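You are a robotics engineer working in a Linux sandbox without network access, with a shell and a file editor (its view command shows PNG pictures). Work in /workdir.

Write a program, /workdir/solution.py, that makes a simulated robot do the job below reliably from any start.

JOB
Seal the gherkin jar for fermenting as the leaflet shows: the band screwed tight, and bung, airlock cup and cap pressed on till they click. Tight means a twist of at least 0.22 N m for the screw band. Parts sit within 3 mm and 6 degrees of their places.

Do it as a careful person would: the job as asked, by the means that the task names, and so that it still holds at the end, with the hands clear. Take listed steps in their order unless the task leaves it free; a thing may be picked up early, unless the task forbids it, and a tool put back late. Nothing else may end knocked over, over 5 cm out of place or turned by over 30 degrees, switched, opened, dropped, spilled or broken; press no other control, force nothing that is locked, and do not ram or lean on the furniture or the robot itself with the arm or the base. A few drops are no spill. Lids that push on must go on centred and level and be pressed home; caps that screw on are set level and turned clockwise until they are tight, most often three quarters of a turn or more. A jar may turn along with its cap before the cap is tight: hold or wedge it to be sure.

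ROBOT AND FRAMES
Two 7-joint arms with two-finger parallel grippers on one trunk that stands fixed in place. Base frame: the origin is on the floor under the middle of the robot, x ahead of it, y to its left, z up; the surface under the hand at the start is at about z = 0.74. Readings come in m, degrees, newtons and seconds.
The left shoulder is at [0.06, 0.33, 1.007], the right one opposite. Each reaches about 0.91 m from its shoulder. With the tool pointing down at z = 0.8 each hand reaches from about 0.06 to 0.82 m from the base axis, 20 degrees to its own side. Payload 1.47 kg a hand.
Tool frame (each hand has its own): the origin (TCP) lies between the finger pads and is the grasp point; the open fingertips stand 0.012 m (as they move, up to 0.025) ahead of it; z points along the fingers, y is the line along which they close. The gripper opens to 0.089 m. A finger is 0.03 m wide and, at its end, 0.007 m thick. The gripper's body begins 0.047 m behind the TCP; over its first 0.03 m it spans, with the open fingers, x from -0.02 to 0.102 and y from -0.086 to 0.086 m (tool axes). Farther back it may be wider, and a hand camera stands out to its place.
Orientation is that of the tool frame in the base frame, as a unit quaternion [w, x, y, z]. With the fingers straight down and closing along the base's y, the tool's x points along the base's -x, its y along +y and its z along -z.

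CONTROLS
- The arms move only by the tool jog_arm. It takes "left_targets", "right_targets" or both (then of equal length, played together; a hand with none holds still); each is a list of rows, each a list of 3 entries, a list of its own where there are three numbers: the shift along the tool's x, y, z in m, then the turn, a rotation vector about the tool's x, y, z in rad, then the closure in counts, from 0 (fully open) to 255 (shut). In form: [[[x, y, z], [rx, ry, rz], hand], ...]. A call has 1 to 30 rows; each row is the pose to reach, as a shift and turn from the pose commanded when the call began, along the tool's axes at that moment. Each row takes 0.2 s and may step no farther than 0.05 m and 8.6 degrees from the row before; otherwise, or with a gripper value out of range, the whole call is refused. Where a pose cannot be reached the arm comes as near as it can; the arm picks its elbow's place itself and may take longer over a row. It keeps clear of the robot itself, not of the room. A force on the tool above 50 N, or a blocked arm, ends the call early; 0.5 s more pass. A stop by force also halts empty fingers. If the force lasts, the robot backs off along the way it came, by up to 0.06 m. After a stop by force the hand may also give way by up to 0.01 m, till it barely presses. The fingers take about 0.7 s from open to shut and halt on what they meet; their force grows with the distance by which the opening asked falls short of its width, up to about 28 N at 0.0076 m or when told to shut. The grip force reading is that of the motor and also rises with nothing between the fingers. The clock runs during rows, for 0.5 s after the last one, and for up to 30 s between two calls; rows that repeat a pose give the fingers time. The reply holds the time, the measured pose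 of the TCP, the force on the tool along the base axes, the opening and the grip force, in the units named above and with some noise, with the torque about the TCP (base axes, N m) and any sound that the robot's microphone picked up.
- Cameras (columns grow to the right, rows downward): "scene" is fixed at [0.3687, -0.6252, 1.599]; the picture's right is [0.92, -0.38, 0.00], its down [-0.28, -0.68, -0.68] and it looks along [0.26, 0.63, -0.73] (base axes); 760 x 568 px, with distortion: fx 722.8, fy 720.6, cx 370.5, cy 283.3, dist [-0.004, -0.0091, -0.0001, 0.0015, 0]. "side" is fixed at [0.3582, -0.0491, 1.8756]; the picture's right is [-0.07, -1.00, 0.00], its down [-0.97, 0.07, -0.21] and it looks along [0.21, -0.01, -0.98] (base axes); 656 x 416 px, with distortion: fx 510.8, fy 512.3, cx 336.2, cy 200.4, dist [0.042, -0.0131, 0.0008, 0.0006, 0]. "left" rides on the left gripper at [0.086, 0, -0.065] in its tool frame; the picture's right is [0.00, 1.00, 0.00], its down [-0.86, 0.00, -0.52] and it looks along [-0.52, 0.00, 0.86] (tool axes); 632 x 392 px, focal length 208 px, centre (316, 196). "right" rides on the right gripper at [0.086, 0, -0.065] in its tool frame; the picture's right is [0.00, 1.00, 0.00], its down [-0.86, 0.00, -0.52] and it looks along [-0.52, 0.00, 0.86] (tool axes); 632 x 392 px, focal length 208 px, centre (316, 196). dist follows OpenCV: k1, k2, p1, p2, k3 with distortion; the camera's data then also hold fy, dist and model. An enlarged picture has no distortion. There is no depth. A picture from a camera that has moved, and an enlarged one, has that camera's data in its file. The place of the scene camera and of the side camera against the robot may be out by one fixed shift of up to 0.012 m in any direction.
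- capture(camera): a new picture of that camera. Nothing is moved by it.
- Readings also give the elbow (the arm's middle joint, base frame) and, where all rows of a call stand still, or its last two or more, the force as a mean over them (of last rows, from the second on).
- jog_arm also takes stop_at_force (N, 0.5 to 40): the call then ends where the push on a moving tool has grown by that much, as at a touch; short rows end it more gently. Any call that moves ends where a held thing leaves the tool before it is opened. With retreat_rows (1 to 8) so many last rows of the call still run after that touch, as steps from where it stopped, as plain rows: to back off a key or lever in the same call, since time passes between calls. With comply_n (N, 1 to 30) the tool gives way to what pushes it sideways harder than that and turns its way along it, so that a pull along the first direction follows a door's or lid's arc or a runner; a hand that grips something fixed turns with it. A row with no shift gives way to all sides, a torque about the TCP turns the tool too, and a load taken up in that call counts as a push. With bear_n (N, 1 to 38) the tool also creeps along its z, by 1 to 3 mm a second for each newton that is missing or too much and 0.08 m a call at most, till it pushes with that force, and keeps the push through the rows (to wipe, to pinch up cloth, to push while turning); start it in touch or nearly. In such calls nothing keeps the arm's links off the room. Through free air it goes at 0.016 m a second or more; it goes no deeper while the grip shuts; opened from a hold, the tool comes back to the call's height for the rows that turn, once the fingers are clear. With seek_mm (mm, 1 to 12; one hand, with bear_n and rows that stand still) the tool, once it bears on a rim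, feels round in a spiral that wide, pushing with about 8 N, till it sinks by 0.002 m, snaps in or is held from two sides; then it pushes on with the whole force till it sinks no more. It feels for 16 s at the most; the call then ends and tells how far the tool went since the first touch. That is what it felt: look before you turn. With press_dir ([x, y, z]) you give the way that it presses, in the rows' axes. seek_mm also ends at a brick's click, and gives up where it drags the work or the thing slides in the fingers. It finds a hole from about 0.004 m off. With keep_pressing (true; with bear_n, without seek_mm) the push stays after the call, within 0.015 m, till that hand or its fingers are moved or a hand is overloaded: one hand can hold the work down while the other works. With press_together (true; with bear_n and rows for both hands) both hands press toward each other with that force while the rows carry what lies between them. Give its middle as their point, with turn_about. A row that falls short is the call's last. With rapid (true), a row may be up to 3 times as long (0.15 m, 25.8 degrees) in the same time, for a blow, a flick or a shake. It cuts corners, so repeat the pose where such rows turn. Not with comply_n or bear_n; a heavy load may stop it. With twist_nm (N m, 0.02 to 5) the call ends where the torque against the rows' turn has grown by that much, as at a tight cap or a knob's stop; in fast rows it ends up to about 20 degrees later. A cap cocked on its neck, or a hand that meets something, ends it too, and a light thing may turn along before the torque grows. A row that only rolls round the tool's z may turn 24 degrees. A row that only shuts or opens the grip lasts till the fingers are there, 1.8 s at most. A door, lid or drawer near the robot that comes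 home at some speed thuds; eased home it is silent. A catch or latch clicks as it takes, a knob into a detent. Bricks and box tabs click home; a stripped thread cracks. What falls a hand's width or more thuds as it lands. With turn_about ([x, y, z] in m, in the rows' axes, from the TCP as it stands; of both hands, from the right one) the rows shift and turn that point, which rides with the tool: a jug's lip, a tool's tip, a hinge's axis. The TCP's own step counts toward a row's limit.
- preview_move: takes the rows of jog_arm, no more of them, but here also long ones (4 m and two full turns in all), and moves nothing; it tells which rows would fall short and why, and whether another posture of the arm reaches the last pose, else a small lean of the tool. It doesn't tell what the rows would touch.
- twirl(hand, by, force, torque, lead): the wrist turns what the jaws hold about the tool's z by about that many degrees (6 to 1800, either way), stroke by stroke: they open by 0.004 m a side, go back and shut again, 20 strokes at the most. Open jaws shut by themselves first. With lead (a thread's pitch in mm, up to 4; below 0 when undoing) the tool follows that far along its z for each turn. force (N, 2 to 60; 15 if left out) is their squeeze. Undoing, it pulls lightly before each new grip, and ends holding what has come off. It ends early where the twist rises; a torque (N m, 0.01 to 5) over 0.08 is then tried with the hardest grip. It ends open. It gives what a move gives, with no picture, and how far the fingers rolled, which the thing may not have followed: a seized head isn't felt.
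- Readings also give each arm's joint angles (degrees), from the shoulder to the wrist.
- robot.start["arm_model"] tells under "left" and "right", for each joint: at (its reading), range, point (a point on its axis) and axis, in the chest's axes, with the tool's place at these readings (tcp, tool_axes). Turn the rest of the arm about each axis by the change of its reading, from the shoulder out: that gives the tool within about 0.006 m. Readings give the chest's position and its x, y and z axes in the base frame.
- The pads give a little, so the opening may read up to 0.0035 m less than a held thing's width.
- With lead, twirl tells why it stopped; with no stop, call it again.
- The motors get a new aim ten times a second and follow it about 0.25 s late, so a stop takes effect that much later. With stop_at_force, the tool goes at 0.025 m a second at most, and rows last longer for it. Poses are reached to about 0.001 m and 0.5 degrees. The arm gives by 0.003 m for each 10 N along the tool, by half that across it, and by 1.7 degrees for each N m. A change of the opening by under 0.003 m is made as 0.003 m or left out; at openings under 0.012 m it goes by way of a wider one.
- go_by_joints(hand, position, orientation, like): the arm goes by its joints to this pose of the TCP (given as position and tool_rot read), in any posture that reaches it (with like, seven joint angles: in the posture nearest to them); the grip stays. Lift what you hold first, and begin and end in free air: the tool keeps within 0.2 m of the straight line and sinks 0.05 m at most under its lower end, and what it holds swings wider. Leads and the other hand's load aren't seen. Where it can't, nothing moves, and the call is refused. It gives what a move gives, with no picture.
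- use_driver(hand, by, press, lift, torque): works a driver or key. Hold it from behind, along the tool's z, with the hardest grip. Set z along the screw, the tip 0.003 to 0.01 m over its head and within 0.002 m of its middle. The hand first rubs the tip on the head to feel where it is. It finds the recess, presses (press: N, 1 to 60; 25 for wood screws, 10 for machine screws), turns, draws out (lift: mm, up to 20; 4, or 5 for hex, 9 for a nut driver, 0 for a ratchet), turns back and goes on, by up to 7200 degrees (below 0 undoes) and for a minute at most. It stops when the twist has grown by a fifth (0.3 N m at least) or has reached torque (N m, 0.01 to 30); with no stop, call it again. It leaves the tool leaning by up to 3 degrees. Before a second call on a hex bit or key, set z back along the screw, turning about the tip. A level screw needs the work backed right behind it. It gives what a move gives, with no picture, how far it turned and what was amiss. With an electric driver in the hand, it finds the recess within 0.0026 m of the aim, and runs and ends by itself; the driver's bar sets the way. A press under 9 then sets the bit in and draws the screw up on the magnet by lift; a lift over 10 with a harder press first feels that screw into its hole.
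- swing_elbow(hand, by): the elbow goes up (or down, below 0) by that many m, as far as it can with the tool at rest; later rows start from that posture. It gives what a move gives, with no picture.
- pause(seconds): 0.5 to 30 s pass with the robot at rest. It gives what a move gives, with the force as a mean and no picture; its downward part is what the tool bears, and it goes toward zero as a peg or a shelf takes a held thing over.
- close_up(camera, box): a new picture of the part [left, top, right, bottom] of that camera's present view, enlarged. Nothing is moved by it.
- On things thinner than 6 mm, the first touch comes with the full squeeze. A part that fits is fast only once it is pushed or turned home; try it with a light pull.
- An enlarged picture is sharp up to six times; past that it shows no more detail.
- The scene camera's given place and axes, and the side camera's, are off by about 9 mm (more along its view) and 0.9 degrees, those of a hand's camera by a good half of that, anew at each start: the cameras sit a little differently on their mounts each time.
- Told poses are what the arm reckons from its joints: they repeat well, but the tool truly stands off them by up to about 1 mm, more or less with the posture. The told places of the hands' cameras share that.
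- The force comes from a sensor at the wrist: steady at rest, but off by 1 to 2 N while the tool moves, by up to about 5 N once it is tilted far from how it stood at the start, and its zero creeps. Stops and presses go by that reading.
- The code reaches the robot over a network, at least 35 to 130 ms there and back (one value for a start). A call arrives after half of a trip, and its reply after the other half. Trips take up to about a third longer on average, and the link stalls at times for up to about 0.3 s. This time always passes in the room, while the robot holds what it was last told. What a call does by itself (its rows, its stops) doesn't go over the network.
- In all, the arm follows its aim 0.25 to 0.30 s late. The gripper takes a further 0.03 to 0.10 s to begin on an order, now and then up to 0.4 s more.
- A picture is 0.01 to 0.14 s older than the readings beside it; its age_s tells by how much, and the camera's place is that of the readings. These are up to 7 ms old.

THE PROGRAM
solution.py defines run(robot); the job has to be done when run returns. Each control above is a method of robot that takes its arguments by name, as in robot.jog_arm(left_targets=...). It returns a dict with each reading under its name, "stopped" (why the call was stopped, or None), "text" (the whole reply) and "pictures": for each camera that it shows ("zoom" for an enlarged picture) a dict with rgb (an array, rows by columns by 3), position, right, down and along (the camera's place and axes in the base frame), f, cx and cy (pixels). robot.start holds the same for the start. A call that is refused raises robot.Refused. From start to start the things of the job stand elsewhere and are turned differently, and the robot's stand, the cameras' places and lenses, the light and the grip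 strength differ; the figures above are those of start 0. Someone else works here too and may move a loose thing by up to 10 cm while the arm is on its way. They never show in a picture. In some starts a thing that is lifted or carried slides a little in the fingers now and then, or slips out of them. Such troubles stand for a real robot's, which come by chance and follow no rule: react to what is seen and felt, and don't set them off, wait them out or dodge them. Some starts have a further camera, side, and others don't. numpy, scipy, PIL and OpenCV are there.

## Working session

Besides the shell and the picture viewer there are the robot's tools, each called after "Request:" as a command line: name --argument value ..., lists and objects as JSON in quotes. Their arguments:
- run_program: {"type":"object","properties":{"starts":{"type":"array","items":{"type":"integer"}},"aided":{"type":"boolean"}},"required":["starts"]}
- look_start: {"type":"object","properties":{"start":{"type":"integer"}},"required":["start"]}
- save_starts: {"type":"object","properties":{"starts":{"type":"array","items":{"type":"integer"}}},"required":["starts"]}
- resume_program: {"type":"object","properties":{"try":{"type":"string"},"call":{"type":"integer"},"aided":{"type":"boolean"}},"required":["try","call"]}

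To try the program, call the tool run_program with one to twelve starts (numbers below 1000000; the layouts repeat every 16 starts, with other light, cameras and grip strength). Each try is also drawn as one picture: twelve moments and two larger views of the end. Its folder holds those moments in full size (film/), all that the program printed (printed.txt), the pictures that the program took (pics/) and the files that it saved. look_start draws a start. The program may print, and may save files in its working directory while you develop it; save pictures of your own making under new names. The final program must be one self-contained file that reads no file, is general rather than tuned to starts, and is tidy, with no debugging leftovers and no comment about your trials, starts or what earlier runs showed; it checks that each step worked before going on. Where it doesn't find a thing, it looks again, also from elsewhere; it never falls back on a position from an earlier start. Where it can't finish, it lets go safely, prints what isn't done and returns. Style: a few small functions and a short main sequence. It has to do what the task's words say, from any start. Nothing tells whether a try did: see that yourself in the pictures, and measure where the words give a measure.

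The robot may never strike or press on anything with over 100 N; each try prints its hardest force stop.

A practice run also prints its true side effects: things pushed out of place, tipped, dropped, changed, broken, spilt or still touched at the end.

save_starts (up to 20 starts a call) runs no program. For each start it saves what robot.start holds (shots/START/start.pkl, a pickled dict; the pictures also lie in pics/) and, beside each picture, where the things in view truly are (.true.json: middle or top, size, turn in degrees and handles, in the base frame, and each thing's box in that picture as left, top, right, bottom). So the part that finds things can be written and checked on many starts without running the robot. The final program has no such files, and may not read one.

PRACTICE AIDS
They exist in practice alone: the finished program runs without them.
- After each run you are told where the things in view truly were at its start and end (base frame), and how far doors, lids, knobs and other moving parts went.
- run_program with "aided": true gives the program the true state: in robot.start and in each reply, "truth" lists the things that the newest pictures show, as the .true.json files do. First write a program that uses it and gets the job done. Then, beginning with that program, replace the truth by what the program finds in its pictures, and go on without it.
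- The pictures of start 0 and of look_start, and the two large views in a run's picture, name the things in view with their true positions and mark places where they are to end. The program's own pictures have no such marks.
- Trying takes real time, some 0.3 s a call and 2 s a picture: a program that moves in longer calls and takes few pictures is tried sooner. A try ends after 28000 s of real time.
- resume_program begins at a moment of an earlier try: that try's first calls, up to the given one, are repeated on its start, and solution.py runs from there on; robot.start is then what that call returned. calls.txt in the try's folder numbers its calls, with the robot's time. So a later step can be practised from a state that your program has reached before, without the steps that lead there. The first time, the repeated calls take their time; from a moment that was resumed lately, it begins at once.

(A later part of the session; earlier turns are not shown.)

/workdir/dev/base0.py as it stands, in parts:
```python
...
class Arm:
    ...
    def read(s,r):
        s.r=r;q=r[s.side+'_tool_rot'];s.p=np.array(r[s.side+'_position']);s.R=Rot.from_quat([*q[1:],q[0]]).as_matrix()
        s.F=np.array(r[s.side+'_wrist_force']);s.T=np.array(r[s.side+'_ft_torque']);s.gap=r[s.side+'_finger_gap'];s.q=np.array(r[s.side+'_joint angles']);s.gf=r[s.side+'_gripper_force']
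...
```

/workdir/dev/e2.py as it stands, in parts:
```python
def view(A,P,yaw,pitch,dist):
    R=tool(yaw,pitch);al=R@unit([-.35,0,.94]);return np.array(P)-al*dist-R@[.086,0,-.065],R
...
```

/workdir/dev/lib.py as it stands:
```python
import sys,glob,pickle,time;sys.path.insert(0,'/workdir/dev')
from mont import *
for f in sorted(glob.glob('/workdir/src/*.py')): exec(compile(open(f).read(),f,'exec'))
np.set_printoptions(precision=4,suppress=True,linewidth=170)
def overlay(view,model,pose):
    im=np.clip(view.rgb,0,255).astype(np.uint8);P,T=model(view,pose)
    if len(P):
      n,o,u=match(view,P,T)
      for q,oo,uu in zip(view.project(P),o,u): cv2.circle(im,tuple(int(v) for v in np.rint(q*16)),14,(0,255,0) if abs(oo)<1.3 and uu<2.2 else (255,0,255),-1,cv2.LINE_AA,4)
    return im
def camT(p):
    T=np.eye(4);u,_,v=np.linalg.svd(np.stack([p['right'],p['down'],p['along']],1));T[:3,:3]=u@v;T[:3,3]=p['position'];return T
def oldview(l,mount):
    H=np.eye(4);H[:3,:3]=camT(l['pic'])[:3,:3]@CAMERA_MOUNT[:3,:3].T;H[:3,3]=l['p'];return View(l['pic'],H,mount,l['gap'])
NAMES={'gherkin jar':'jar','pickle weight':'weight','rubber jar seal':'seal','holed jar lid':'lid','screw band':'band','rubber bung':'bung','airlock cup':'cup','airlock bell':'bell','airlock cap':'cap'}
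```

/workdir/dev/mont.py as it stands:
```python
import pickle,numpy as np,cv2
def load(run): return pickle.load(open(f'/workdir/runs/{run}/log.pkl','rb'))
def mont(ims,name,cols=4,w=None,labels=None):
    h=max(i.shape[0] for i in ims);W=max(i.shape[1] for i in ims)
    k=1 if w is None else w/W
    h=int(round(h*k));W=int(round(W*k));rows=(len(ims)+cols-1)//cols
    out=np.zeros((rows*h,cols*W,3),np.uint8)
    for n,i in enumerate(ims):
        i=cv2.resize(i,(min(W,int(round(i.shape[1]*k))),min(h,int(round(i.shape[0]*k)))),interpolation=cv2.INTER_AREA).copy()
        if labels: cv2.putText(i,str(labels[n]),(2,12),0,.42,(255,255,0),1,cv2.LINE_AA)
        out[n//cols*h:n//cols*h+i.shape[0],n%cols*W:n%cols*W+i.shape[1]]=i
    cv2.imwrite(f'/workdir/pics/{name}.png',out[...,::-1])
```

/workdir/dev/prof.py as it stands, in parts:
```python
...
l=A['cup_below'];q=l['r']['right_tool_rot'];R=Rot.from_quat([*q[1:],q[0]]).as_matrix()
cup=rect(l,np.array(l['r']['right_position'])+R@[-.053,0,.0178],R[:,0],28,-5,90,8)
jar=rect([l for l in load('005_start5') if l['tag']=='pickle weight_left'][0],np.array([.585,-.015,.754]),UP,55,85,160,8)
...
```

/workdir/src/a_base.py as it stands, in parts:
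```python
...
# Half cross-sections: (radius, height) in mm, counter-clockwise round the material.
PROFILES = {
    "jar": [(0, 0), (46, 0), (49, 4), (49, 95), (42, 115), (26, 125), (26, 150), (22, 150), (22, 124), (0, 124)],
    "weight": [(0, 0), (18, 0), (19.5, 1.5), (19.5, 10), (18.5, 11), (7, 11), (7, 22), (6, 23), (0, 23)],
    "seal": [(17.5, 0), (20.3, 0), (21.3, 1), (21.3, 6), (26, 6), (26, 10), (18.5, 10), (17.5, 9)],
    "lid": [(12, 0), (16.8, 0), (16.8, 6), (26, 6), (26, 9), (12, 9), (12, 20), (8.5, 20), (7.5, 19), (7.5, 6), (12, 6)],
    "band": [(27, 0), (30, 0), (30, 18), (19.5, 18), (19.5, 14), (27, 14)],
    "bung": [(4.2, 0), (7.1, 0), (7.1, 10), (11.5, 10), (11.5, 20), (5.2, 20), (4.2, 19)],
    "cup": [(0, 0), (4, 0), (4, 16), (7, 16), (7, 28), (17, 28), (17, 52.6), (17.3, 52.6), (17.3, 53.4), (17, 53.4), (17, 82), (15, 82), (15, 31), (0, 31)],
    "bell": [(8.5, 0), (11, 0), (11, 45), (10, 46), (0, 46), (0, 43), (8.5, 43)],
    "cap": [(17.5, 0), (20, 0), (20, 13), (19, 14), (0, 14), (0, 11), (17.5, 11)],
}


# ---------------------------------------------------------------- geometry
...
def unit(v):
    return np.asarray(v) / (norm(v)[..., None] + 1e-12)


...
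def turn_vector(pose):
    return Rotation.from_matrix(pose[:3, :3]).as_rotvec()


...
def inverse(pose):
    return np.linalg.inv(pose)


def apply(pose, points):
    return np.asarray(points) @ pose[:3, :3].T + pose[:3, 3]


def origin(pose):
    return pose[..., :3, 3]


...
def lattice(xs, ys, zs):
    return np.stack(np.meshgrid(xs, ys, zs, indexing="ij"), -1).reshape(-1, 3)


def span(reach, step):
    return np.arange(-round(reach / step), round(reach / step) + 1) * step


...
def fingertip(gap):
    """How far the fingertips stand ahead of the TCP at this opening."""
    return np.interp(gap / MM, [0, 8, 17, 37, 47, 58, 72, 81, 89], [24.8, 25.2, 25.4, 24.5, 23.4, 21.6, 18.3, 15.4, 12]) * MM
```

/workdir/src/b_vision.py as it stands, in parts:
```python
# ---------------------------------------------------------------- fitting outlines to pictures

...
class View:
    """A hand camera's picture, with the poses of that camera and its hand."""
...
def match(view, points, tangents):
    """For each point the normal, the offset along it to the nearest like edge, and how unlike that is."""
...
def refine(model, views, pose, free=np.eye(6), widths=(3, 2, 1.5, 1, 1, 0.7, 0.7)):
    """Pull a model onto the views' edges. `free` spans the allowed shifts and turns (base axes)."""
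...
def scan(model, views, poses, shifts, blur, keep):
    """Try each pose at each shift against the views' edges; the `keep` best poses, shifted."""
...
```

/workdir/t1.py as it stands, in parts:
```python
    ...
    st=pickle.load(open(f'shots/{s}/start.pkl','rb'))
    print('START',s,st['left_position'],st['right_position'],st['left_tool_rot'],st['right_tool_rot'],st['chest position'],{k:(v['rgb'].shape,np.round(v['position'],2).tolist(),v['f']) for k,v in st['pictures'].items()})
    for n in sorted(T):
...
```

```bash
cd /workdir && cat dev/e7.py && cat dev/f2.py && ls runs && python -c "
import json
for t in json.load(open('shots/5/pics/000_scene.true.json')) if isinstance(json.load(open('shots/5/pics/000_scene.true.json')),list) else json.load(open('shots/5/pics/000_scene.true.json')).items(): print(t)
"; ls shots/5 shots/5/pics pics
```

```text
def main(robot,L,R):
    R.home();L.home()
    def back(A,xy,zt,w,yaw):
        A.move([*xy,1.0],tool(yaw));A.move([*xy,.83]);A.move([*xy,zt+tip(w)],step=.01);A.hand(cnt(w+.01),2);A.move([*xy,1.0]);A.move([.38,.3*(1 if A is L else -1),1.05],tool(0));A.home()
    for A,B,n,zt,w,yaw in ((L,R,'screw band',.764,.06,0),(R,L,'rubber bung',.767,.023,-40),(R,L,'airlock cap',.748,.04,0),(R,L,'airlock bell',.79,.022,-70)):
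        A.move([*where(robot,n)['centre'][:2],.98],tool(yaw));A.move(A.cp-[0,0,.12])
        xy=where(robot,n)['centre'][:2];pick(A,xy,zt,w,yaw);A.say(n);show(A,B,n,.025 if 'bell' not in n else .04);B.move([.38,.3*(1 if B is L else -1),1.05],tool(0));B.home();back(A,xy,zt,w,yaw)
    n='airlock cup';t=where(robot,n);xy=t['centre'][:2];a=np.radians(t['yaw']-90);xy=xy+.012*np.array([np.cos(a),np.sin(a)])
    pick(R,xy,.764,.034,t['yaw']-90);R.say(n)
    R.move([.42,-.06,1.05],tool(0));L.move([.42,.10,.944],tool(-90,90));R.zoom(R.p-[0,0,.018],2,'cup_own')
    R.move([.42,-.06,1.1],rot([1.3,0,0])@tool(0));L.move([.42,.10,1.0]);L.zoom(R.p+R.R[:,2]*.018,3,'cup_below')
    R.move([.42,-.06,1.05],tool(0));L.move([.38,.3,1.05],tool(0));L.home();back(R,xy,.764,.034,t['yaw']-90)
    n='rubber jar seal';xy=np.array(where(robot,n)['centre'][:2])
    L.grip=cnt(.066);L.move([*xy,1.0],tool(-45-90));L.move([*xy,.82]);L.move([*xy,.757+tip(.052)],step=.005);L.hand(cnt(.051),2);L.hand(cnt(.06),2);L.move([*xy,1.0])
    Q=xy+tool(45)[:2,1]*.017;L.grip=cnt(.026);L.move([*Q,1.0],tool(45));L.move([*Q,.81]);L.zoom([*xy,.76],3,'seal_hover');L.move([*Q,.7595+tip(.02)],step=.003,stop_at_force=3);L.say('at')
    L.hand(cnt(.008),2);L.say('sq');L.move(L.cp+[0,0,.03],step=.005);L.move([*Q,1.05]);show(L,R,n)
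import cal
from lib import *
from scipy.optimize import least_squares
import scipy.sparse as sp, scipy.sparse.linalg as sl
_,G=pickle.load(open('dev/cal.pkl','rb'))
HANDS=[]
for run in ('010_start5','010_start1','010_start15'):
  for side in ('left','right'):
    L=[l for l in load(run)+(load('004_start5') if run[-2:]=='t5' else []) if l['side']==side];F=[l for l in L if l['tag']=='fing'];d=np.zeros(6)
    for reach in (50,30,15,8,5,5):
        E=[cal.search(l,d,G,k,reach) for k,l in enumerate(F)]
        d=least_squares(lambda d:np.r_[cal.res(F,d,G,E),d[3:]*(reach-5)*20],d,loss='soft_l1',f_scale=reach/10,x_scale=.01).x
    M0=CAMERA_MOUNT@shift(d[:3])@turn(d[3:]);T={t['name']:t for l in L for t in l['truth'] or []};items=[]
    for n,k in NAMES.items():
        V=[oldview(l,M0) for l in L if l['tag']==n]
        if len(V)<2: continue
        p0=shift(T[n]['centre'])@(turn(90*DEG*Y) if k=='cup' else np.eye(4))@shift(-Z*size(k)[1]/2)
        f=fit_part(k,V,[p0] if k!='cup' else [turn(a*Z,middle(k,p0))@p0 for a in np.arange(0,6.28,.1)],lattice(*[span(.005,.001)]*3))
        c=np.array(T[n]['centre']);c[2]=T[n]['foot_top_z'][0]+(size(k)[1]/2 if k!='cup' else .017)
        for v in V:
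            g=fit_part(k,[v],[f.pose],lattice(span(.003,.0005),span(.003,.0005),[0])@v.pose[:3,:3].T,1,np.c_[v.pose[:3,:2].T,np.zeros((2,3))]);v.off=origin(g.pose)-origin(f.pose);v.H=v.hand;v.rgb=v.rgb.astype(np.uint8)
        items.append(dict(k=k,V=V,pose=f.pose,c=c))
    HANDS.append(dict(name=run+side,M0=M0,M=M0,items=items,F=F))
U={k:[np.unique(np.array(p)[:,j]).astype(float) for j in (0,1)] for k,p in PROFILES.items()};P0={k:np.array(p,float) for k,p in PROFILES.items()};CUR={k:[u.copy() for u in U[k]] for k in U}
for it,width in enumerate((4,4,3,3,2,2,1.5,1.5,1,1,1,1)):
    idx={};blocks=[]
    def I(key,n):
        if key not in idx: idx[key]=np.arange(n)+sum(len(v) for v in idx.values())
        return idx[key]
    for hi,h in enumerate(HANDS):
      for ii,m in enumerate(h['items']):
        k=m['k'];pose=m['pose'];sh=[]
        blocks.append((I((hi,ii),6),np.diag([1e3/.6]*3+[30]*3),np.r_[(m['c']-middle(k,pose))*1e3/.6,0,0,0]))
        for vi,v in enumerate(m['V']):
            v.hand=shift(-v.off)@v.H;v.pose=v.hand@h['M'];Pn,Tn=part_model(k)(v,pose)
            if len(Pn)<5: continue
            n,o,u=match(v,Pn,Tn);uv=v.project(Pn);S=np.stack([((v.project(Pn+1e-5*e)-uv)*n).sum(1) for e in (X,Y,Z)],1)/1e-5
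            w=np.sqrt(1/(1+(u/2.5)**4)/(1+(o/width)**2)**1.5)*(.3 if k in('jar','cup') else 1);Sc=S@v.pose[:3,:3];Pc=apply(inverse(v.pose),Pn);q=apply(inverse(pose),Pn);Sq=S@pose[:3,:3];r=norm(q[:,:2])
            B=[np.stack([np.interp(val*1e3,CUR[k][j],e) for e in np.eye(len(U[k][j]))],1) for j,val in enumerate((r,q[:,2]))]
            J=np.c_[-Sc,-np.cross(Pc,Sc),S,np.cross(Pn-origin(pose),S),S,B[0]*((Sq[:,:2]*q[:,:2]).sum(1)/r)[:,None]*1e-3,B[1]*Sq[:,2:]*1e-3]
            blocks.append((np.r_[I(hi,6),I((hi,ii),6),I((hi,ii,vi),3),I((k,0),len(U[k][0])),I((k,1),len(U[k][1]))],J*w[:,None],o*w));blocks.append((I((hi,ii,vi),3),np.eye(3)/.0003,-v.off/.0003));sh.append(np.mean((abs(o)<1.3)&(u<2.2)))
        m['sh']=np.mean(sh)
    for k in U:
      for j in (0,1):
        w=np.full(len(U[k][j]),1/.2);w[-1]=1/(.02 if j or k not in('weight','cap','bung','band') else .1);w[U[k][j]==0]=1e3;blocks.append((I((k,j),len(w)),np.diag(w),(U[k][j]-CUR[k][j])*w))
    N=sum(len(v) for v in idx.values());A=np.zeros((N,N));b=np.zeros(N)
    for i,J,r in blocks: A[np.ix_(i,i)]+=J.T@J;b[i]+=J.T@r
    x=np.linalg.solve(A,b)
    for hi,h in enumerate(HANDS):
      d=x[idx[hi]];h['M']=h['M']@shift(d[:3])@turn(d[3:])
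      for ii,m in enumerate(h['items']):
        d=x[idx[hi,ii]];m['pose']=shift(d[:3])@turn(d[3:],origin(m['pose']))@m['pose']
        for vi,v in enumerate(m['V']):
            if (hi,ii,vi) in idx: v.off=v.off+x[idx[hi,ii,vi]]
    for k in U:
        for j in (0,1): CUR[k][j]=np.maximum.accumulate(CUR[k][j]+x[idx[k,j]]*(U[k][j]>0))
        PROFILES[k]=[tuple(round(float(np.interp(p[j],U[k][j],CUR[k][j])),2) for j in (0,1)) for p in P0[k]]
    material.cache_clear()
for h in HANDS:
    e=h['M']@inverse(h['M0']);a=inverse(CAMERA_MOUNT)@h['M'];print(h['name'],'tool-frame rot',(turn_vector(e)/DEG).round(2),'at tip',((apply(e,[0,0,.02])-[0,0,.02])*1e3).round(2),'off',(np.std([v.off for m in h['items'] for v in m['V']],0)*1e3).round(2),'abs rot',(turn_vector(a)/DEG).round(2))
    print('   ',' '.join(f"{m['k']}{((middle(m['k'],m['pose'])-m['c'])*1e3).round(1)}{m['sh']:.2f}" for m in h['items']))
for k in U: print(k,PROFILES[k])
pickle.dump([(h['F'],h['M']) for h in HANDS],open('dev/f2.pkl','wb'))
ims=[overlay(v,part_model(m['k']),m['pose'])[:,120:512] for h in HANDS[2::3] for m in h['items'] if m['k'] in('jar','cup') for v in m['V'][:2]];mont(ims,'m',4)
002_start0
003_start5
004_start5
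005_start5
006_start5
007_start5
008_start14
008_start5
008_start8
008_start9
009_start5
010_start1
010_start15
010_start5
('time_s', 0.0)
('things', [{'name': 'gherkin jar', 'centre': [0.632, -0.08, 0.829], 'size': [0.098, 0.098, 0.15], 'yaw': 38.0, 'tilt': 0, 'foot_top_z': [0.754, 0.904], 'box': [236, 236, 310, 351]}, {'name': 'pickle weight', 'centre': [0.5, -0.087, 0.765], 'size': [0.039, 0.039, 0.023], 'yaw': 16.0, 'tilt': 0, 'foot_top_z': [0.754, 0.777], 'box': [345, 339, 372, 362]}, {'name': 'rubber jar seal', 'centre': [0.509, 0.051, 0.759], 'size': [0.052, 0.052, 0.01], 'yaw': 80.0, 'tilt': 0, 'foot_top_z': [0.754, 0.764], 'box': [287, 398, 327, 431]}, {'name': 'holed jar lid', 'centre': [0.673, 0.054, 0.764], 'size': [0.052, 0.052, 0.02], 'yaw': -111.0, 'tilt': 0, 'foot_top_z': [0.754, 0.774], 'box': [181, 362, 219, 392]}, {'name': 'airlock bell', 'centre': [0.713, -0.317, 0.777], 'size': [0.022, 0.022, 0.046], 'yaw': 164.0, 'tilt': 0, 'foot_top_z': [0.754, 0.8], 'box': [297, 209, 311, 237]}, {'name': 'screw band', 'centre': [0.641, 0.209, 0.763], 'size': [0.06, 0.06, 0.018], 'yaw': -113.0, 'tilt': 0, 'foot_top_z': [0.754, 0.772], 'box': [119, 444, 173, 494]}, {'name': 'rubber bung', 'centre': [0.492, -0.253, 0.764], 'size': [0.023, 0.023, 0.02], 'yaw': -12.0, 'tilt': 0, 'foot_top_z': [0.754, 0.774], 'box': [401, 274, 416, 292]}, {'name': 'airlock cup', 'centre': [0.611, -0.189, 0.771], 'size': [0.034, 0.034, 0.082], 'yaw': 21.0, 'tilt': 90, 'foot_top_z': [0.754, 0.788], 'box': [301, 272, 349, 295]}, {'name': 'airlock cap', 'centre': [0.534, -0.408, 0.747], 'size': [0.04, 0.04, 0.014], 'yaw': -18.0, 'tilt': 0, 'foot_top_z': [0.74, 0.754], 'box': [408, 227, 431, 244]}, {'name': 'pickling board', 'centre': [0.604, -0.078, 0.755], 'size': [0.6, 0.26, 0.03], 'yaw':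 -88.0, 'tilt': 0, 'foot_top_z': [0.74, 0.769], 'box': [86, 215, 441, 539]}])
pics:
all_scene0.png
all_scene1.png
all_side0.png
all_side1.png
hand.png
m.png
m2.png
parts.png

shots/5:
pics
start.pkl

shots/5/pics:
000_left.json
000_left.png
000_left.true.json
000_right.json
000_right.png
000_right.true.json
000_scene.json
000_scene.png
000_scene.true.json
000_side.json
000_side.png
000_side.true.json
```

View /workdir/start0/pics/000_scene.png

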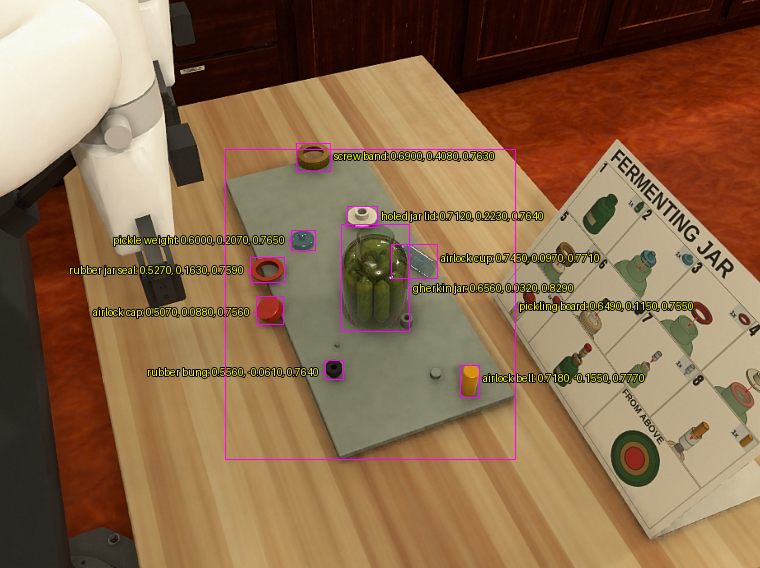

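```bash
cd /workdir && python - <<'E'
import re
s=open('src/a_base.py').read()
a=s.index('PROFILES = {');b=s.index('}\n',a)+2
s=s[:a]+'''PROFILES = {
    "jar": [(0, 0), (46, 0), (49, 4), (49, 95), (42.1, 115), (26.15, 125), (26.15, 150), (22, 150), (22, 124), (0, 124)],
    "weight": [(0, 0), (17.8, 0), (19.45, 1.9), (19.45, 9.55), (18.45, 11), (7, 11), (7, 22), (6, 23), (0, 23)],
    "seal": [(17.95, 0), (20.3, 0), (21.4, 1), (21.4, 7), (26, 7), (26, 10), (18.65, 10), (17.95, 9.15)],
    "lid": [(12, 0), (16.8, 0), (16.8, 6), (26, 6), (26, 9), (12, 9), (12, 20), (8.65, 20), (7.4, 18.8), (7.4, 6), (12, 6)],
    "band": [(27.5, 0), (29.8, 0), (29.8, 18), (19.4, 18), (19.4, 15.9), (27.5, 15.9)],
    "bung": [(4.3, 0), (6.4, 0), (7.1, 1), (7.1, 10), (11.5, 10), (11.5, 20), (5.85, 20), (4.3, 18.55)],
    "cup": [(0, 0), (4, 0), (4, 16), (7, 16), (7, 28), (16.85, 28), (16.85, 52.2), (17.3, 52.2), (17.3, 53.3),
            (16.85, 53.3), (16.85, 82), (15, 82), (15, 31), (0, 31)],
    "bell": [(8.5, 0), (11, 0), (11, 44.75), (10, 46), (0, 46), (0, 43), (8.5, 43)],
    "cap": [(17.5, 0), (20.15, 0), (20.15, 12.75), (19.2, 14), (0, 14), (0, 11), (17.5, 11)],
}
'''+s[b:]
open('src/a_base.py','w').write(s)
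import pickle
for i in range(16):
    r=pickle.load(open(f'shots/{i}/start.pkl','rb'));print(i,r['chest position'],r['left_position'],r['right_position'],list(r['pictures']))
print(r['arm_model'])
E
cat > dev/f3.py <<'E'
from lib import *
D=pickle.load(open('dev/f2.pkl','rb'))
mont([l['pic']['rgb'] for F,M in D[:4:3] for l in F],'m',2)
E
python dev/f3.py
```

```text
0 [-0.0001, 0.0002, 1.0071] [0.4258, 0.1825, 1.0786] [0.3693, -0.1316, 1.1291] ['scene', 'right', 'left', 'side']
1 [0.0002, -0.0001, 1.0069] [0.3762, 0.1086, 1.1547] [0.3411, -0.1925, 1.1567] ['scene', 'right', 'left', 'side']
2 [0.0, 0.0, 1.007] [0.3448, 0.1863, 1.1561] [0.3645, -0.1436, 1.0906] ['scene', 'right', 'left', 'side']
3 [-0.0001, -0.0002, 1.007] [0.3724, 0.1202, 1.0796] [0.4252, -0.1832, 1.0494] ['scene', 'right', 'left', 'side']
4 [-0.0, -0.0001, 1.0069] [0.4286, 0.1752, 1.0673] [0.3751, -0.1113, 1.1507] ['scene', 'right', 'left', 'side']
5 [-0.0001, -0.0002, 1.007] [0.3198, 0.0244, 1.1572] [0.4244, -0.3238, 1.056] ['scene', 'right', 'left', 'side']
6 [-0.0001, 0.0001, 1.0069] [0.3545, 0.1661, 1.0926] [0.4207, -0.1933, 1.0626] ['scene', 'right', 'left', 'side']
7 [-0.0001, -0.0001, 1.007] [0.4381, 0.1493, 1.0606] [0.36, -0.1541, 1.1053] ['scene', 'right', 'left', 'side']
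8 [0.0, -0.0002, 1.0069] [0.3918, 0.2463, 1.0675] [0.4198, -0.1931, 1.064] ['scene', 'right', 'left', 'side']
9 [-0.0001, 0.0001, 1.0069] [0.4024, 0.5377, 1.1066] [0.3651, -0.2845, 1.1388] ['scene', 'right', 'left', 'side']
10 [-0.0001, 0.0002, 1.0071] [0.3913, 0.0166, 1.1516] [0.4045, -0.3488, 1.0922] ['scene', 'right', 'left', 'side']
11 [0.0002, -0.0, 1.0071] [0.4529, 0.6643, 1.0867] [0.3519, -0.1728, 1.1432] ['scene', 'right', 'left', 'side']
12 [0.0001, -0.0, 1.0069] [0.383, 0.0825, 1.0579] [0.4243, -0.31, 1.0636] ['scene', 'right', 'left', 'side']
13 [-0.0, -0.0001, 1.0071] [0.374, 0.1161, 1.133] [0.4419, -0.2178, 1.1012] ['scene', 'right', 'left', 'side']
14 [-0.0002, 0.0001, 1.007] [0.38, 0.0946, 1.1213] [0.4178, -0.1995, 1.0851] ['scene', 'right', 'left', 'side']
15 [-0.0001, 0.0001, 1.0069] [0.4251, 0.1836, 1.059] [0.3456, -0.1847, 1.12] ['scene', 'right', 'left', 'side']
{'left': {'at': [38.98, -17.36, -14.67, 118.95, -4.41, 77.89, -154.06], 'range': [[-175.0, 175.0], [-116.0, 118.0], [-175.0, 175.0], [-3.0, 181.0], [-175.0, 175.0], [-95.0, 178.0], [-175.0, 175.0]], 'point': [[0.06, 0.33, 0.0], [0.06, 0.33, 0.0], [-0.008, 0.385, 0.2797], [0.0381, 0.3648, 0.2948], [0.3566, 0.217, 0.2987], [0.3566, 0.217, 0.2987], [0.425, 0.1838, 0.2017]], 'axis': [[0.0, 0.0, -1.0], [0.629, 0.7774, 0.0], [0.2319, -0.1877, -0.9545], [0.4206, 0.9041, -0.0756], [-0.8798, 0.4268, 0.2094], [0.4364, 0.8998, -0.0004], [-0.0002, 0.0005, 1.0]], 'slides': [False, False, False, False, False, False, False], 'tcp': [0.425, 0.1837, 0.0519], 'tool_axes': [[-1.0, -0.0012, -0.0002], [-0.0012, 1.0, -0.0005], [0.0002, -0.0005, -1.0]]}, 'right': {'at': [63.38, -33.51, -24.64, 118.65, -13.24, 92.37, -137.94], 'range': [[-175.0, 175.0], [-116.0, 118.0], [-175.0, 175.0], [-3.0, 181.0], [-175.0, 175.0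], [-95.0, 178.0], [-175.0, 175.0]], 'point': [[0.06, -0.33, 0.0], [0.06, -0.33, 0.0], [-0.0125, -0.4746, 0.2443], [0.0249, -0.4489, 0.2706], [0.2893, -0.2356, 0.3599], [0.2893, -0.2356, 0.3599], [0.3457, -0.1848, 0.2629]], 'axis': [[0.0, 0.0, 1.0], [-0.894, 0.448, 0.0], [-0.2474, -0.4936, 0.8338], [-0.6569, 0.718, 0.2301], [0.7436, 0.6673, 0.0407], [-0.6679, 0.7442, 0.0013], [-0.0013, 0.0005, -1.0]], 'slides': [False, False, False, False, False, False, False], 'tcp': [0.3455, -0.1847, 0.1131], 'tool_axes': [[-1.0, 0.0026, 0.0013], [0.0026, 1.0, 0.0005], [-0.0013, 0.0005, -1.0]]}}
```

View /workdir/pics/m.png

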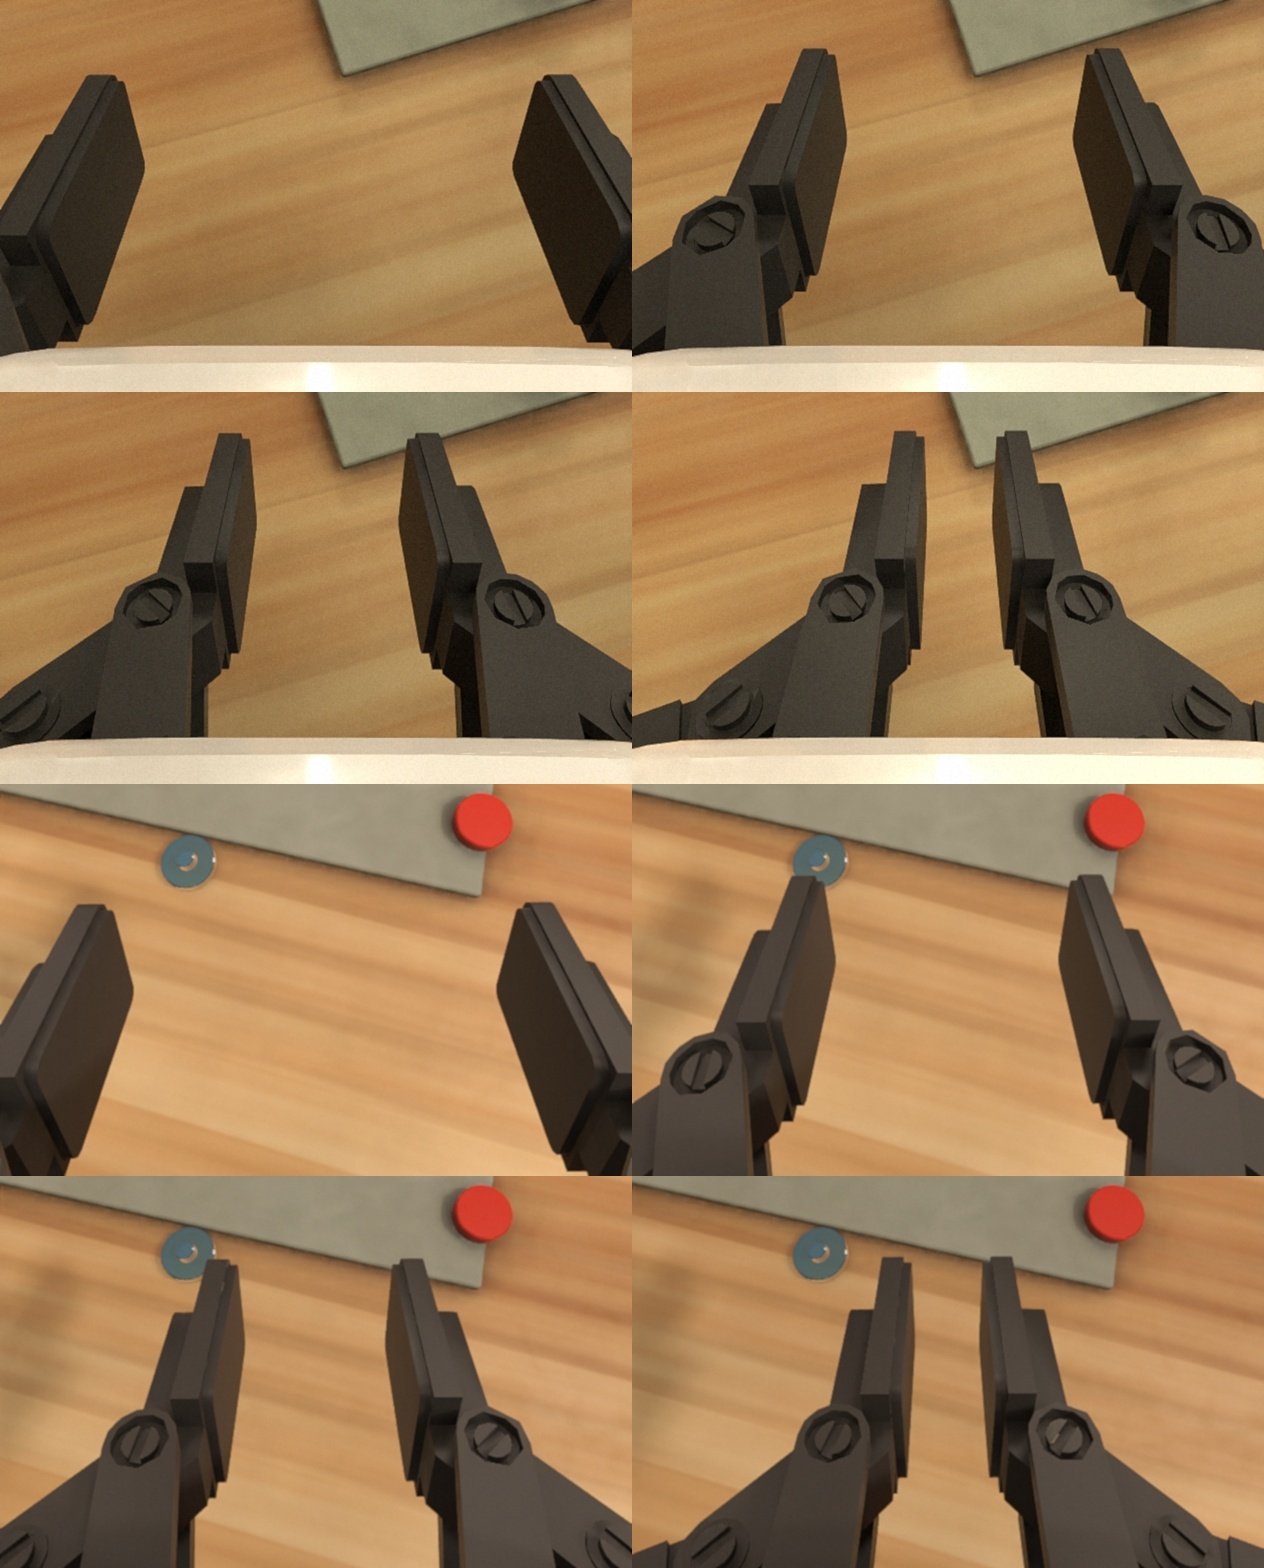

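```bash
cd /workdir && cat > dev/f3.py <<'E'
from lib import *
from scipy.optimize import least_squares
D=pickle.load(open('dev/f2.pkl','rb'))
# edges: a,b,count ; params
def edges(G):
    return [((-11,G[0],G[1]),(9,G[0],G[1]),8),((G[2],G[0],-30),(G[2],G[0],-6),8),((15.9,G[3],-11),(15.9,G[3],-5),4),((14.2,3,G[4]),(14.2,6,G[4]),4)],[((G[5],-9,G[6]),(G[5],9,G[6]),12)]
def mk(G):
    def model(view,pose):
        F,B=edges(G);P=[];T=[]
        for s in (-1,1):
            for a,b,m in F:
                P.append((np.linspace(a,b,m)*MM+[0,view.gap/2,fingertip(view.gap)])*[1,s,1]);T.append(np.tile(unit(np.subtract(b,a))*[1,s,1],(m,1)))
        for a,b,m in B: P.append(np.linspace(a,b,m)*MM);T.append(np.tile(unit(np.subtract(b,a)),(m,1)))
        return apply(pose,np.concatenate(P)),np.concatenate(T)@pose[:3,:3].T
    return model
G=np.array([.19,-1,-14.91,7.15,-.3,22,-47])
# body edge rays
A=[];b=[]
for F,M in D:
    v=View(F[0]['pic'],np.eye(4),M,F[0]['gap']);g=v.rgb[:,300:330,2].mean(1);d=np.gradient(ndimage.gaussian_filter1d(g,1));i=250+d[250:].argmax()
    ray=M[:3,:3]@np.r_[([315,i]-v.centre)/v.f,1];n=unit(np.array([ray[2],-ray[0]]));A.append(n);b.append(n@origin(M)[[0,2]]);print(i,origin(M))
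x=np.linalg.lstsq(np.array(A),np.array(b),rcond=None)[0];print(x,(np.array(A)@x-b)*1e3);G[5:]=x*1e3
HV=[([View(l['pic'],np.eye(4),CAMERA_MOUNT,l['gap']) for l in F],CAMERA_MOUNT@inverse(M)) for F,M in D]
def f(G): return np.concatenate([match(v,*mk(G)(v,p))[1] for V,p in HV for v in V])
r=least_squares(f,G,loss='cauchy',diff_step=1e-4);G=r.x;print(G,np.median(abs(r.fun)))
for (V,p),(F,M) in zip(HV,D):
    t=time.time();s=scan(mk(G),V,[np.eye(4)],lattice(*[span(.014,.001)]*3),MM,1)[0]
    g=refine(mk(G),V,s,widths=(6,6,4,4,3,2,1.5,1,1,1));e=inverse(g.pose)@p
    print((turn_vector(e)/DEG).round(2),((apply(e,[0,0,.02])-[0,0,.02])*1e3).round(2),g.share,time.time()-t)
for run in ('008_start5','008_start14','008_start8','008_start9'):
    for side in ('left','right'):
        V=[View(l['pic'],np.eye(4),CAMERA_MOUNT,l['gap']) for l in load(run) if l['side']==side and l['tag']=='fing']
        s=scan(mk(G),V,[np.eye(4)],lattice(*[span(.014,.001)]*3),MM,1)[0];g=refine(mk(G),V,s,widths=(6,6,4,4,3,2,1.5,1,1,1));print(run,side,origin(g.pose)*1e3,turn_vector(g.pose)/DEG,g.share)
E
python dev/f3.py
```

```text
345 [ 0.0873 -0.0024 -0.0761]
293 [ 0.0932  0.0071 -0.0718]
309 [ 0.0823  0.0008 -0.0623]
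292 [ 0.0954 -0.0005 -0.074 ]
327 [ 0.0849  0.0002 -0.0551]
372 [ 0.0894 -0.0016 -0.0743]
[ 0.1346 -0.0924] [  5.057    2.4682  -1.7314   3.6914 -10.7085   1.2369]
[   0.2156   -1.2649  -14.9034    7.0946   -0.676   108.2852 -108.2765] 0.5351392813548685
[-0.03 -0.37 -0.02] [-0.19 -0.04  0.06] 0.7829508246005717 0.2823629379272461
[-0.04  0.78 -0.04] [ 0.15 -0.03 -0.14] 0.7860857917710438 0.2313385009765625
[-0.07  0.05 -0.09] [ 0.19  0.05 -0.08] 0.7779965532196276 0.22473955154418945
[ 0.04  0.45 -0.11] [0.1  0.03 0.04] 0.7919174993339183 0.22613859176635742
[-0.08  0.4   0.02] [ 0.11 -0.11  0.3 ] 0.7618595468970175 0.2232043743133545
[0.01 0.18 0.09] [ 0.21 -0.2  -0.84] 0.7954026400780142 0.22771263122558594
008_start5 left [-0.3944  2.8524 12.0044] [-0.1122  0.9932 -0.1482] 0.7840908746704097
008_start5 right [-7.0117 -6.4203  6.9968] [ 0.0613 -0.7349 -0.3372] 0.7902703123135673
008_start14 left [-2.9426 -3.638   4.8255] [ 0.149  -0.1452 -0.3304] 0.8042854062191677
008_start14 right [-1.6573 -3.9743 -3.6983] [-0.6812 -1.1396  0.2372] 0.790276806591415
008_start8 left [ 2.0314  2.5204 -6.962 ] [ 0.0631 -0.5681 -0.3262] 0.7885051375935672
008_start8 right [ 4.1732  1.562  -5.0071] [ 0.413  -0.0401 -0.0189] 0.7942206651469135
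008_start9 left [-3.3398 -6.093  -9.7476] [-0.0131 -0.5064  0.4368] 0.7621846845793226
008_start9 right [-5.5831  0.0405  3.9608] [ 0.3232 -0.8836 -0.0687] 0.8066484056486292
```

```bash
cd /workdir && cat > dev/f3.py <<'E'
from lib import *
from scipy.optimize import least_squares
D=pickle.load(open('dev/f2.pkl','rb'))
def edges(G):
    return [((-11,G[0],G[1]),(9,G[0],G[1]+G[7]),10),((G[2],G[0],-33),(G[2]+G[8],G[0],-6),14),((15.9,G[3],-11),(15.9,G[3],-5),4),((14.2,3,G[4]),(14.2,6,G[4]),4),((8,G[5],-22),(8,G[5]+G[6],-13),5)]
def mk(G):
    def model(view,pose):
        F=edges(G);P=[];T=[]
        for s in (-1,1):
            for a,b,m in F:
                P.append((np.linspace(a,b,m)*MM+[0,view.gap/2,fingertip(view.gap)])*[1,s,1]);T.append(np.tile(unit(np.subtract(b,a))*[1,s,1],(m,1)))
        return apply(pose,np.concatenate(P)),np.concatenate(T)@pose[:3,:3].T
    return model
G=G0=np.array([.19,-1,-14.91,7.15,-.3,12,0,0,0])
HV=[([View(l['pic'],np.eye(4),CAMERA_MOUNT,l['gap']) for l in F],CAMERA_MOUNT@inverse(M)) for F,M in D]
def f(G): return np.r_[np.concatenate([match(v,*mk(G)(v,p))[1] for V,p in HV for v in V]),(G-G0)*.3]
r=least_squares(f,G,loss='soft_l1');G=r.x;print(G,np.median(abs(r.fun)))
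R=r.fun[:-9].reshape(6,4,2,-1);print(np.median(R,(0,2)).round(1))
ims=[]
for (V,p),(F,M) in zip(HV,D):
    t=time.time();s=scan(mk(G),V,[np.eye(4)],lattice(*[span(.014,.001)]*3),MM,1)[0]
    g=refine(mk(G),V,s,widths=(6,6,4,4,3,2,1.5,1,1,1));e=inverse(g.pose)@p
    print((turn_vector(e)/DEG).round(2),((apply(e,[0,0,.02])-[0,0,.02])*1e3).round(2),g.share,time.time()-t,[v.gap for v in V]);ims+=[overlay(V[1],mk(G),g.pose)]
mont(ims[:4],'m',2)
E
python dev/f3.py
```

```text
[  0.2074  -1.3052 -14.9026   7.093   -0.6706  10.2368  -0.34     0.0695   0.026 ] 0.5000767394422353
[[-0.1 -0.  -0.  -0.1 -0.  -0.  -0.  -0.  -0.  -0.   0.   0.1  0.   0.3  0.2  0.2  0.2  0.1  0.2  0.2  0.2  0.1  0.1  0.1  0.1  0.1  0.4  0.3  0.3  0.1  0.4  0.4 -5.5
  -3.9 -9.7 -5.   4.4]
 [-0.1 -0.1 -0.1 -0.  -0.   0.  -0.  -0.   0.   0.   0.5  0.4  0.4  0.4  0.4  0.3  0.4  0.4  0.3  0.3  0.2  0.3  0.3  0.2  0.3  0.4  0.3  0.3 -0.  -0.1 -0.1  0.1 -0.3
  -0.7 -0.8 -0.8  1.6]
 [ 0.   0.1  0.   0.1  0.   0.1  0.2  0.1  0.1  0.1  0.2  0.1  0.2  0.2  0.1  0.1  0.2  0.2  0.1  0.1  0.   0.1 -0.   0.1  0.1  0.1  0.1  0.   0.1  0.1 -0.   0.1  0.6
   0.7 -0.1  0.6  0.8]
 [ 0.1  0.1  0.1  0.1  0.1  0.1  0.1  0.1  0.1  0.2  0.2  0.3  0.3  0.2  0.2  0.2  0.2  0.2  0.1  0.1  0.   0.1  0.   0.1  0.3  0.3  0.3  0.3 -0.  -0.  -0.  -0.  -2.
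   1.  -1.4 -1.1 -0.3]]
[-0.04  0.18 -0.03] [-0.06 -0.04  0.05] 0.8666063177207911 0.2952091693878174 [0.0888, 0.0581, 0.0367, 0.0167]
[-0.05  0.19 -0.05] [ 0.   -0.03 -0.11] 0.8693803939898406 0.24913287162780762 [0.0888, 0.0581, 0.0367, 0.0167]
[-0.05 -0.   -0.07] [ 0.17  0.06 -0.07] 0.8623386148390303 0.24918675422668457 [0.0888, 0.058, 0.0367, 0.0168]
[ 0.04  0.46 -0.11] [0.08 0.03 0.06] 0.8835091597536017 0.2497575283050537 [0.0888, 0.058, 0.0367, 0.0168]
[-0.07  0.32  0.03] [ 0.07 -0.11  0.32] 0.8404052605616203 0.24386882781982422 [0.0889, 0.0581, 0.0367, 0.0168]
[-0.04  0.12  0.05] [ 0.19 -0.22 -0.82] 0.8790316068774823 0.2377939224243164 [0.0889, 0.0581, 0.0367, 0.0168]
```

View /workdir/pics/m.png

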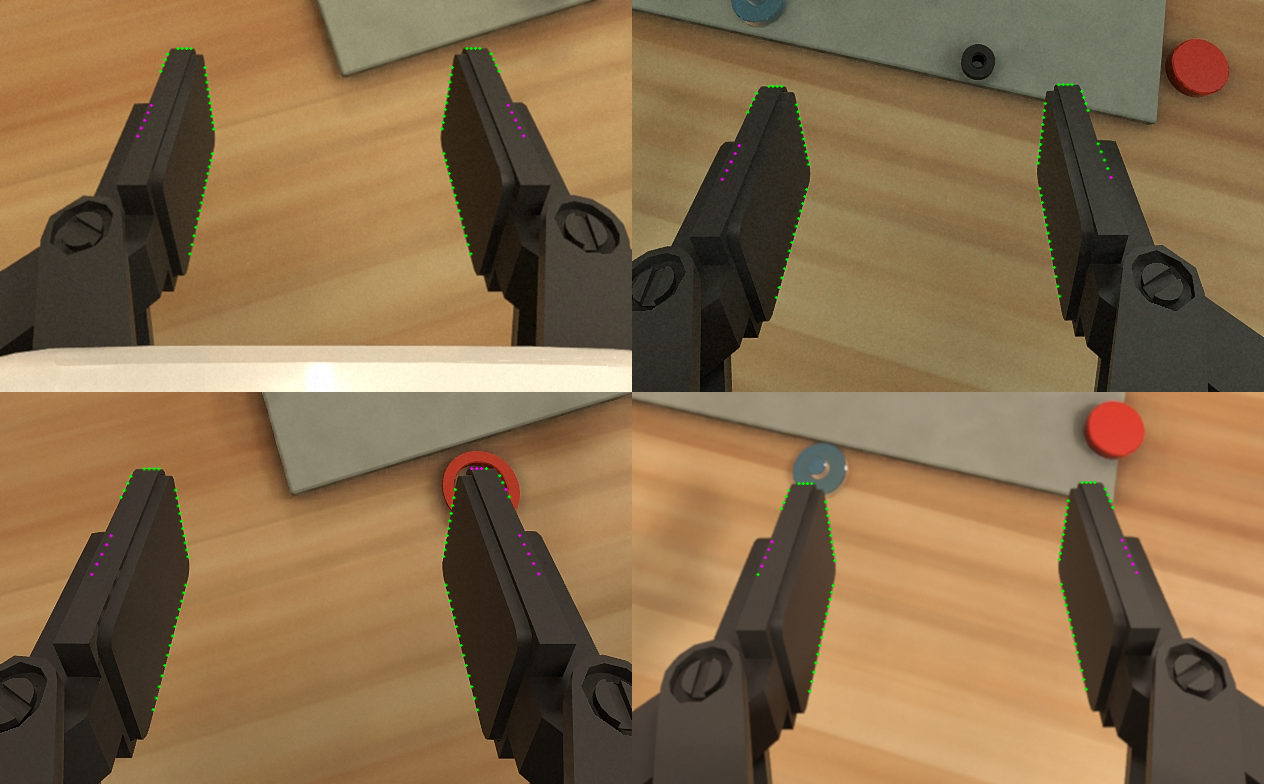

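```bash
cd /workdir && sed -i 's/-.3,12,0,0,0\]/-.6,14.6,-.8,0,0]/; s/(8,G\[5\],-22),(8,G\[5\]+G\[6\],-13),5/(8,G[5],-28),(8,G[5]+G[6],-15),6/' dev/f3.py && python dev/f3.py
```

```text
[  0.2074  -1.3052 -14.9026   7.093   -0.6707  14.0272  -0.1804   0.0695   0.026 ] 0.4628224780503567
[[-0.1 -0.  -0.  -0.1 -0.  -0.  -0.  -0.  -0.  -0.   0.   0.1  0.   0.3  0.2  0.2  0.2  0.1  0.2  0.2  0.2  0.1  0.1  0.1  0.1  0.1  0.4  0.3  0.3  0.1  0.4  0.4  0.5
  -0.1 -0.2 -0.2  0.7  0.8]
 [-0.1 -0.1 -0.1 -0.  -0.   0.  -0.  -0.   0.   0.   0.5  0.4  0.4  0.4  0.4  0.3  0.4  0.4  0.3  0.3  0.2  0.3  0.3  0.2  0.3  0.4  0.3  0.3 -0.  -0.1 -0.1  0.1  0.4
   0.3  0.3  0.2  0.2  0.3]
 [ 0.   0.1  0.   0.1  0.   0.1  0.2  0.1  0.1  0.1  0.2  0.1  0.2  0.2  0.1  0.1  0.2  0.2  0.1  0.1  0.   0.1 -0.   0.1  0.1  0.1  0.1  0.   0.1  0.1 -0.   0.1  0.1
   0.2  0.2  0.2  0.2  0.2]
 [ 0.1  0.1  0.1  0.1  0.1  0.1  0.1  0.1  0.1  0.2  0.2  0.3  0.3  0.2  0.2  0.2  0.2  0.2  0.1  0.1  0.   0.1  0.   0.1  0.3  0.3  0.3  0.3  0.  -0.  -0.  -0.   0.3
   0.2  0.2  0.2  0.2  0.2]]
[-0.04  0.02 -0.01] [-0.1  -0.04  0.06] 0.9613646802924 0.2982969284057617 [0.0888, 0.0581, 0.0367, 0.0167]
[-0.06  0.17 -0.06] [-0.03 -0.03 -0.09] 0.9506608786473058 0.25326991081237793 [0.0888, 0.0581, 0.0367, 0.0167]
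[-0.07 -0.05 -0.08] [ 0.14  0.05 -0.06] 0.9244054929990604 0.25969910621643066 [0.0888, 0.058, 0.0367, 0.0168]
[ 0.05  0.26 -0.12] [0.04 0.03 0.06] 0.9818379378435019 0.2525522708892822 [0.0888, 0.058, 0.0367, 0.0168]
[-0.09  0.29  0.03] [ 0.05 -0.11  0.32] 0.9013431203378677 0.24555754661560059 [0.0889, 0.0581, 0.0367, 0.0168]
[-0.    0.09  0.08] [ 0.16 -0.21 -0.8 ] 0.9659519503563072 0.25912976264953613 [0.0889, 0.0581, 0.0367, 0.0168]
```

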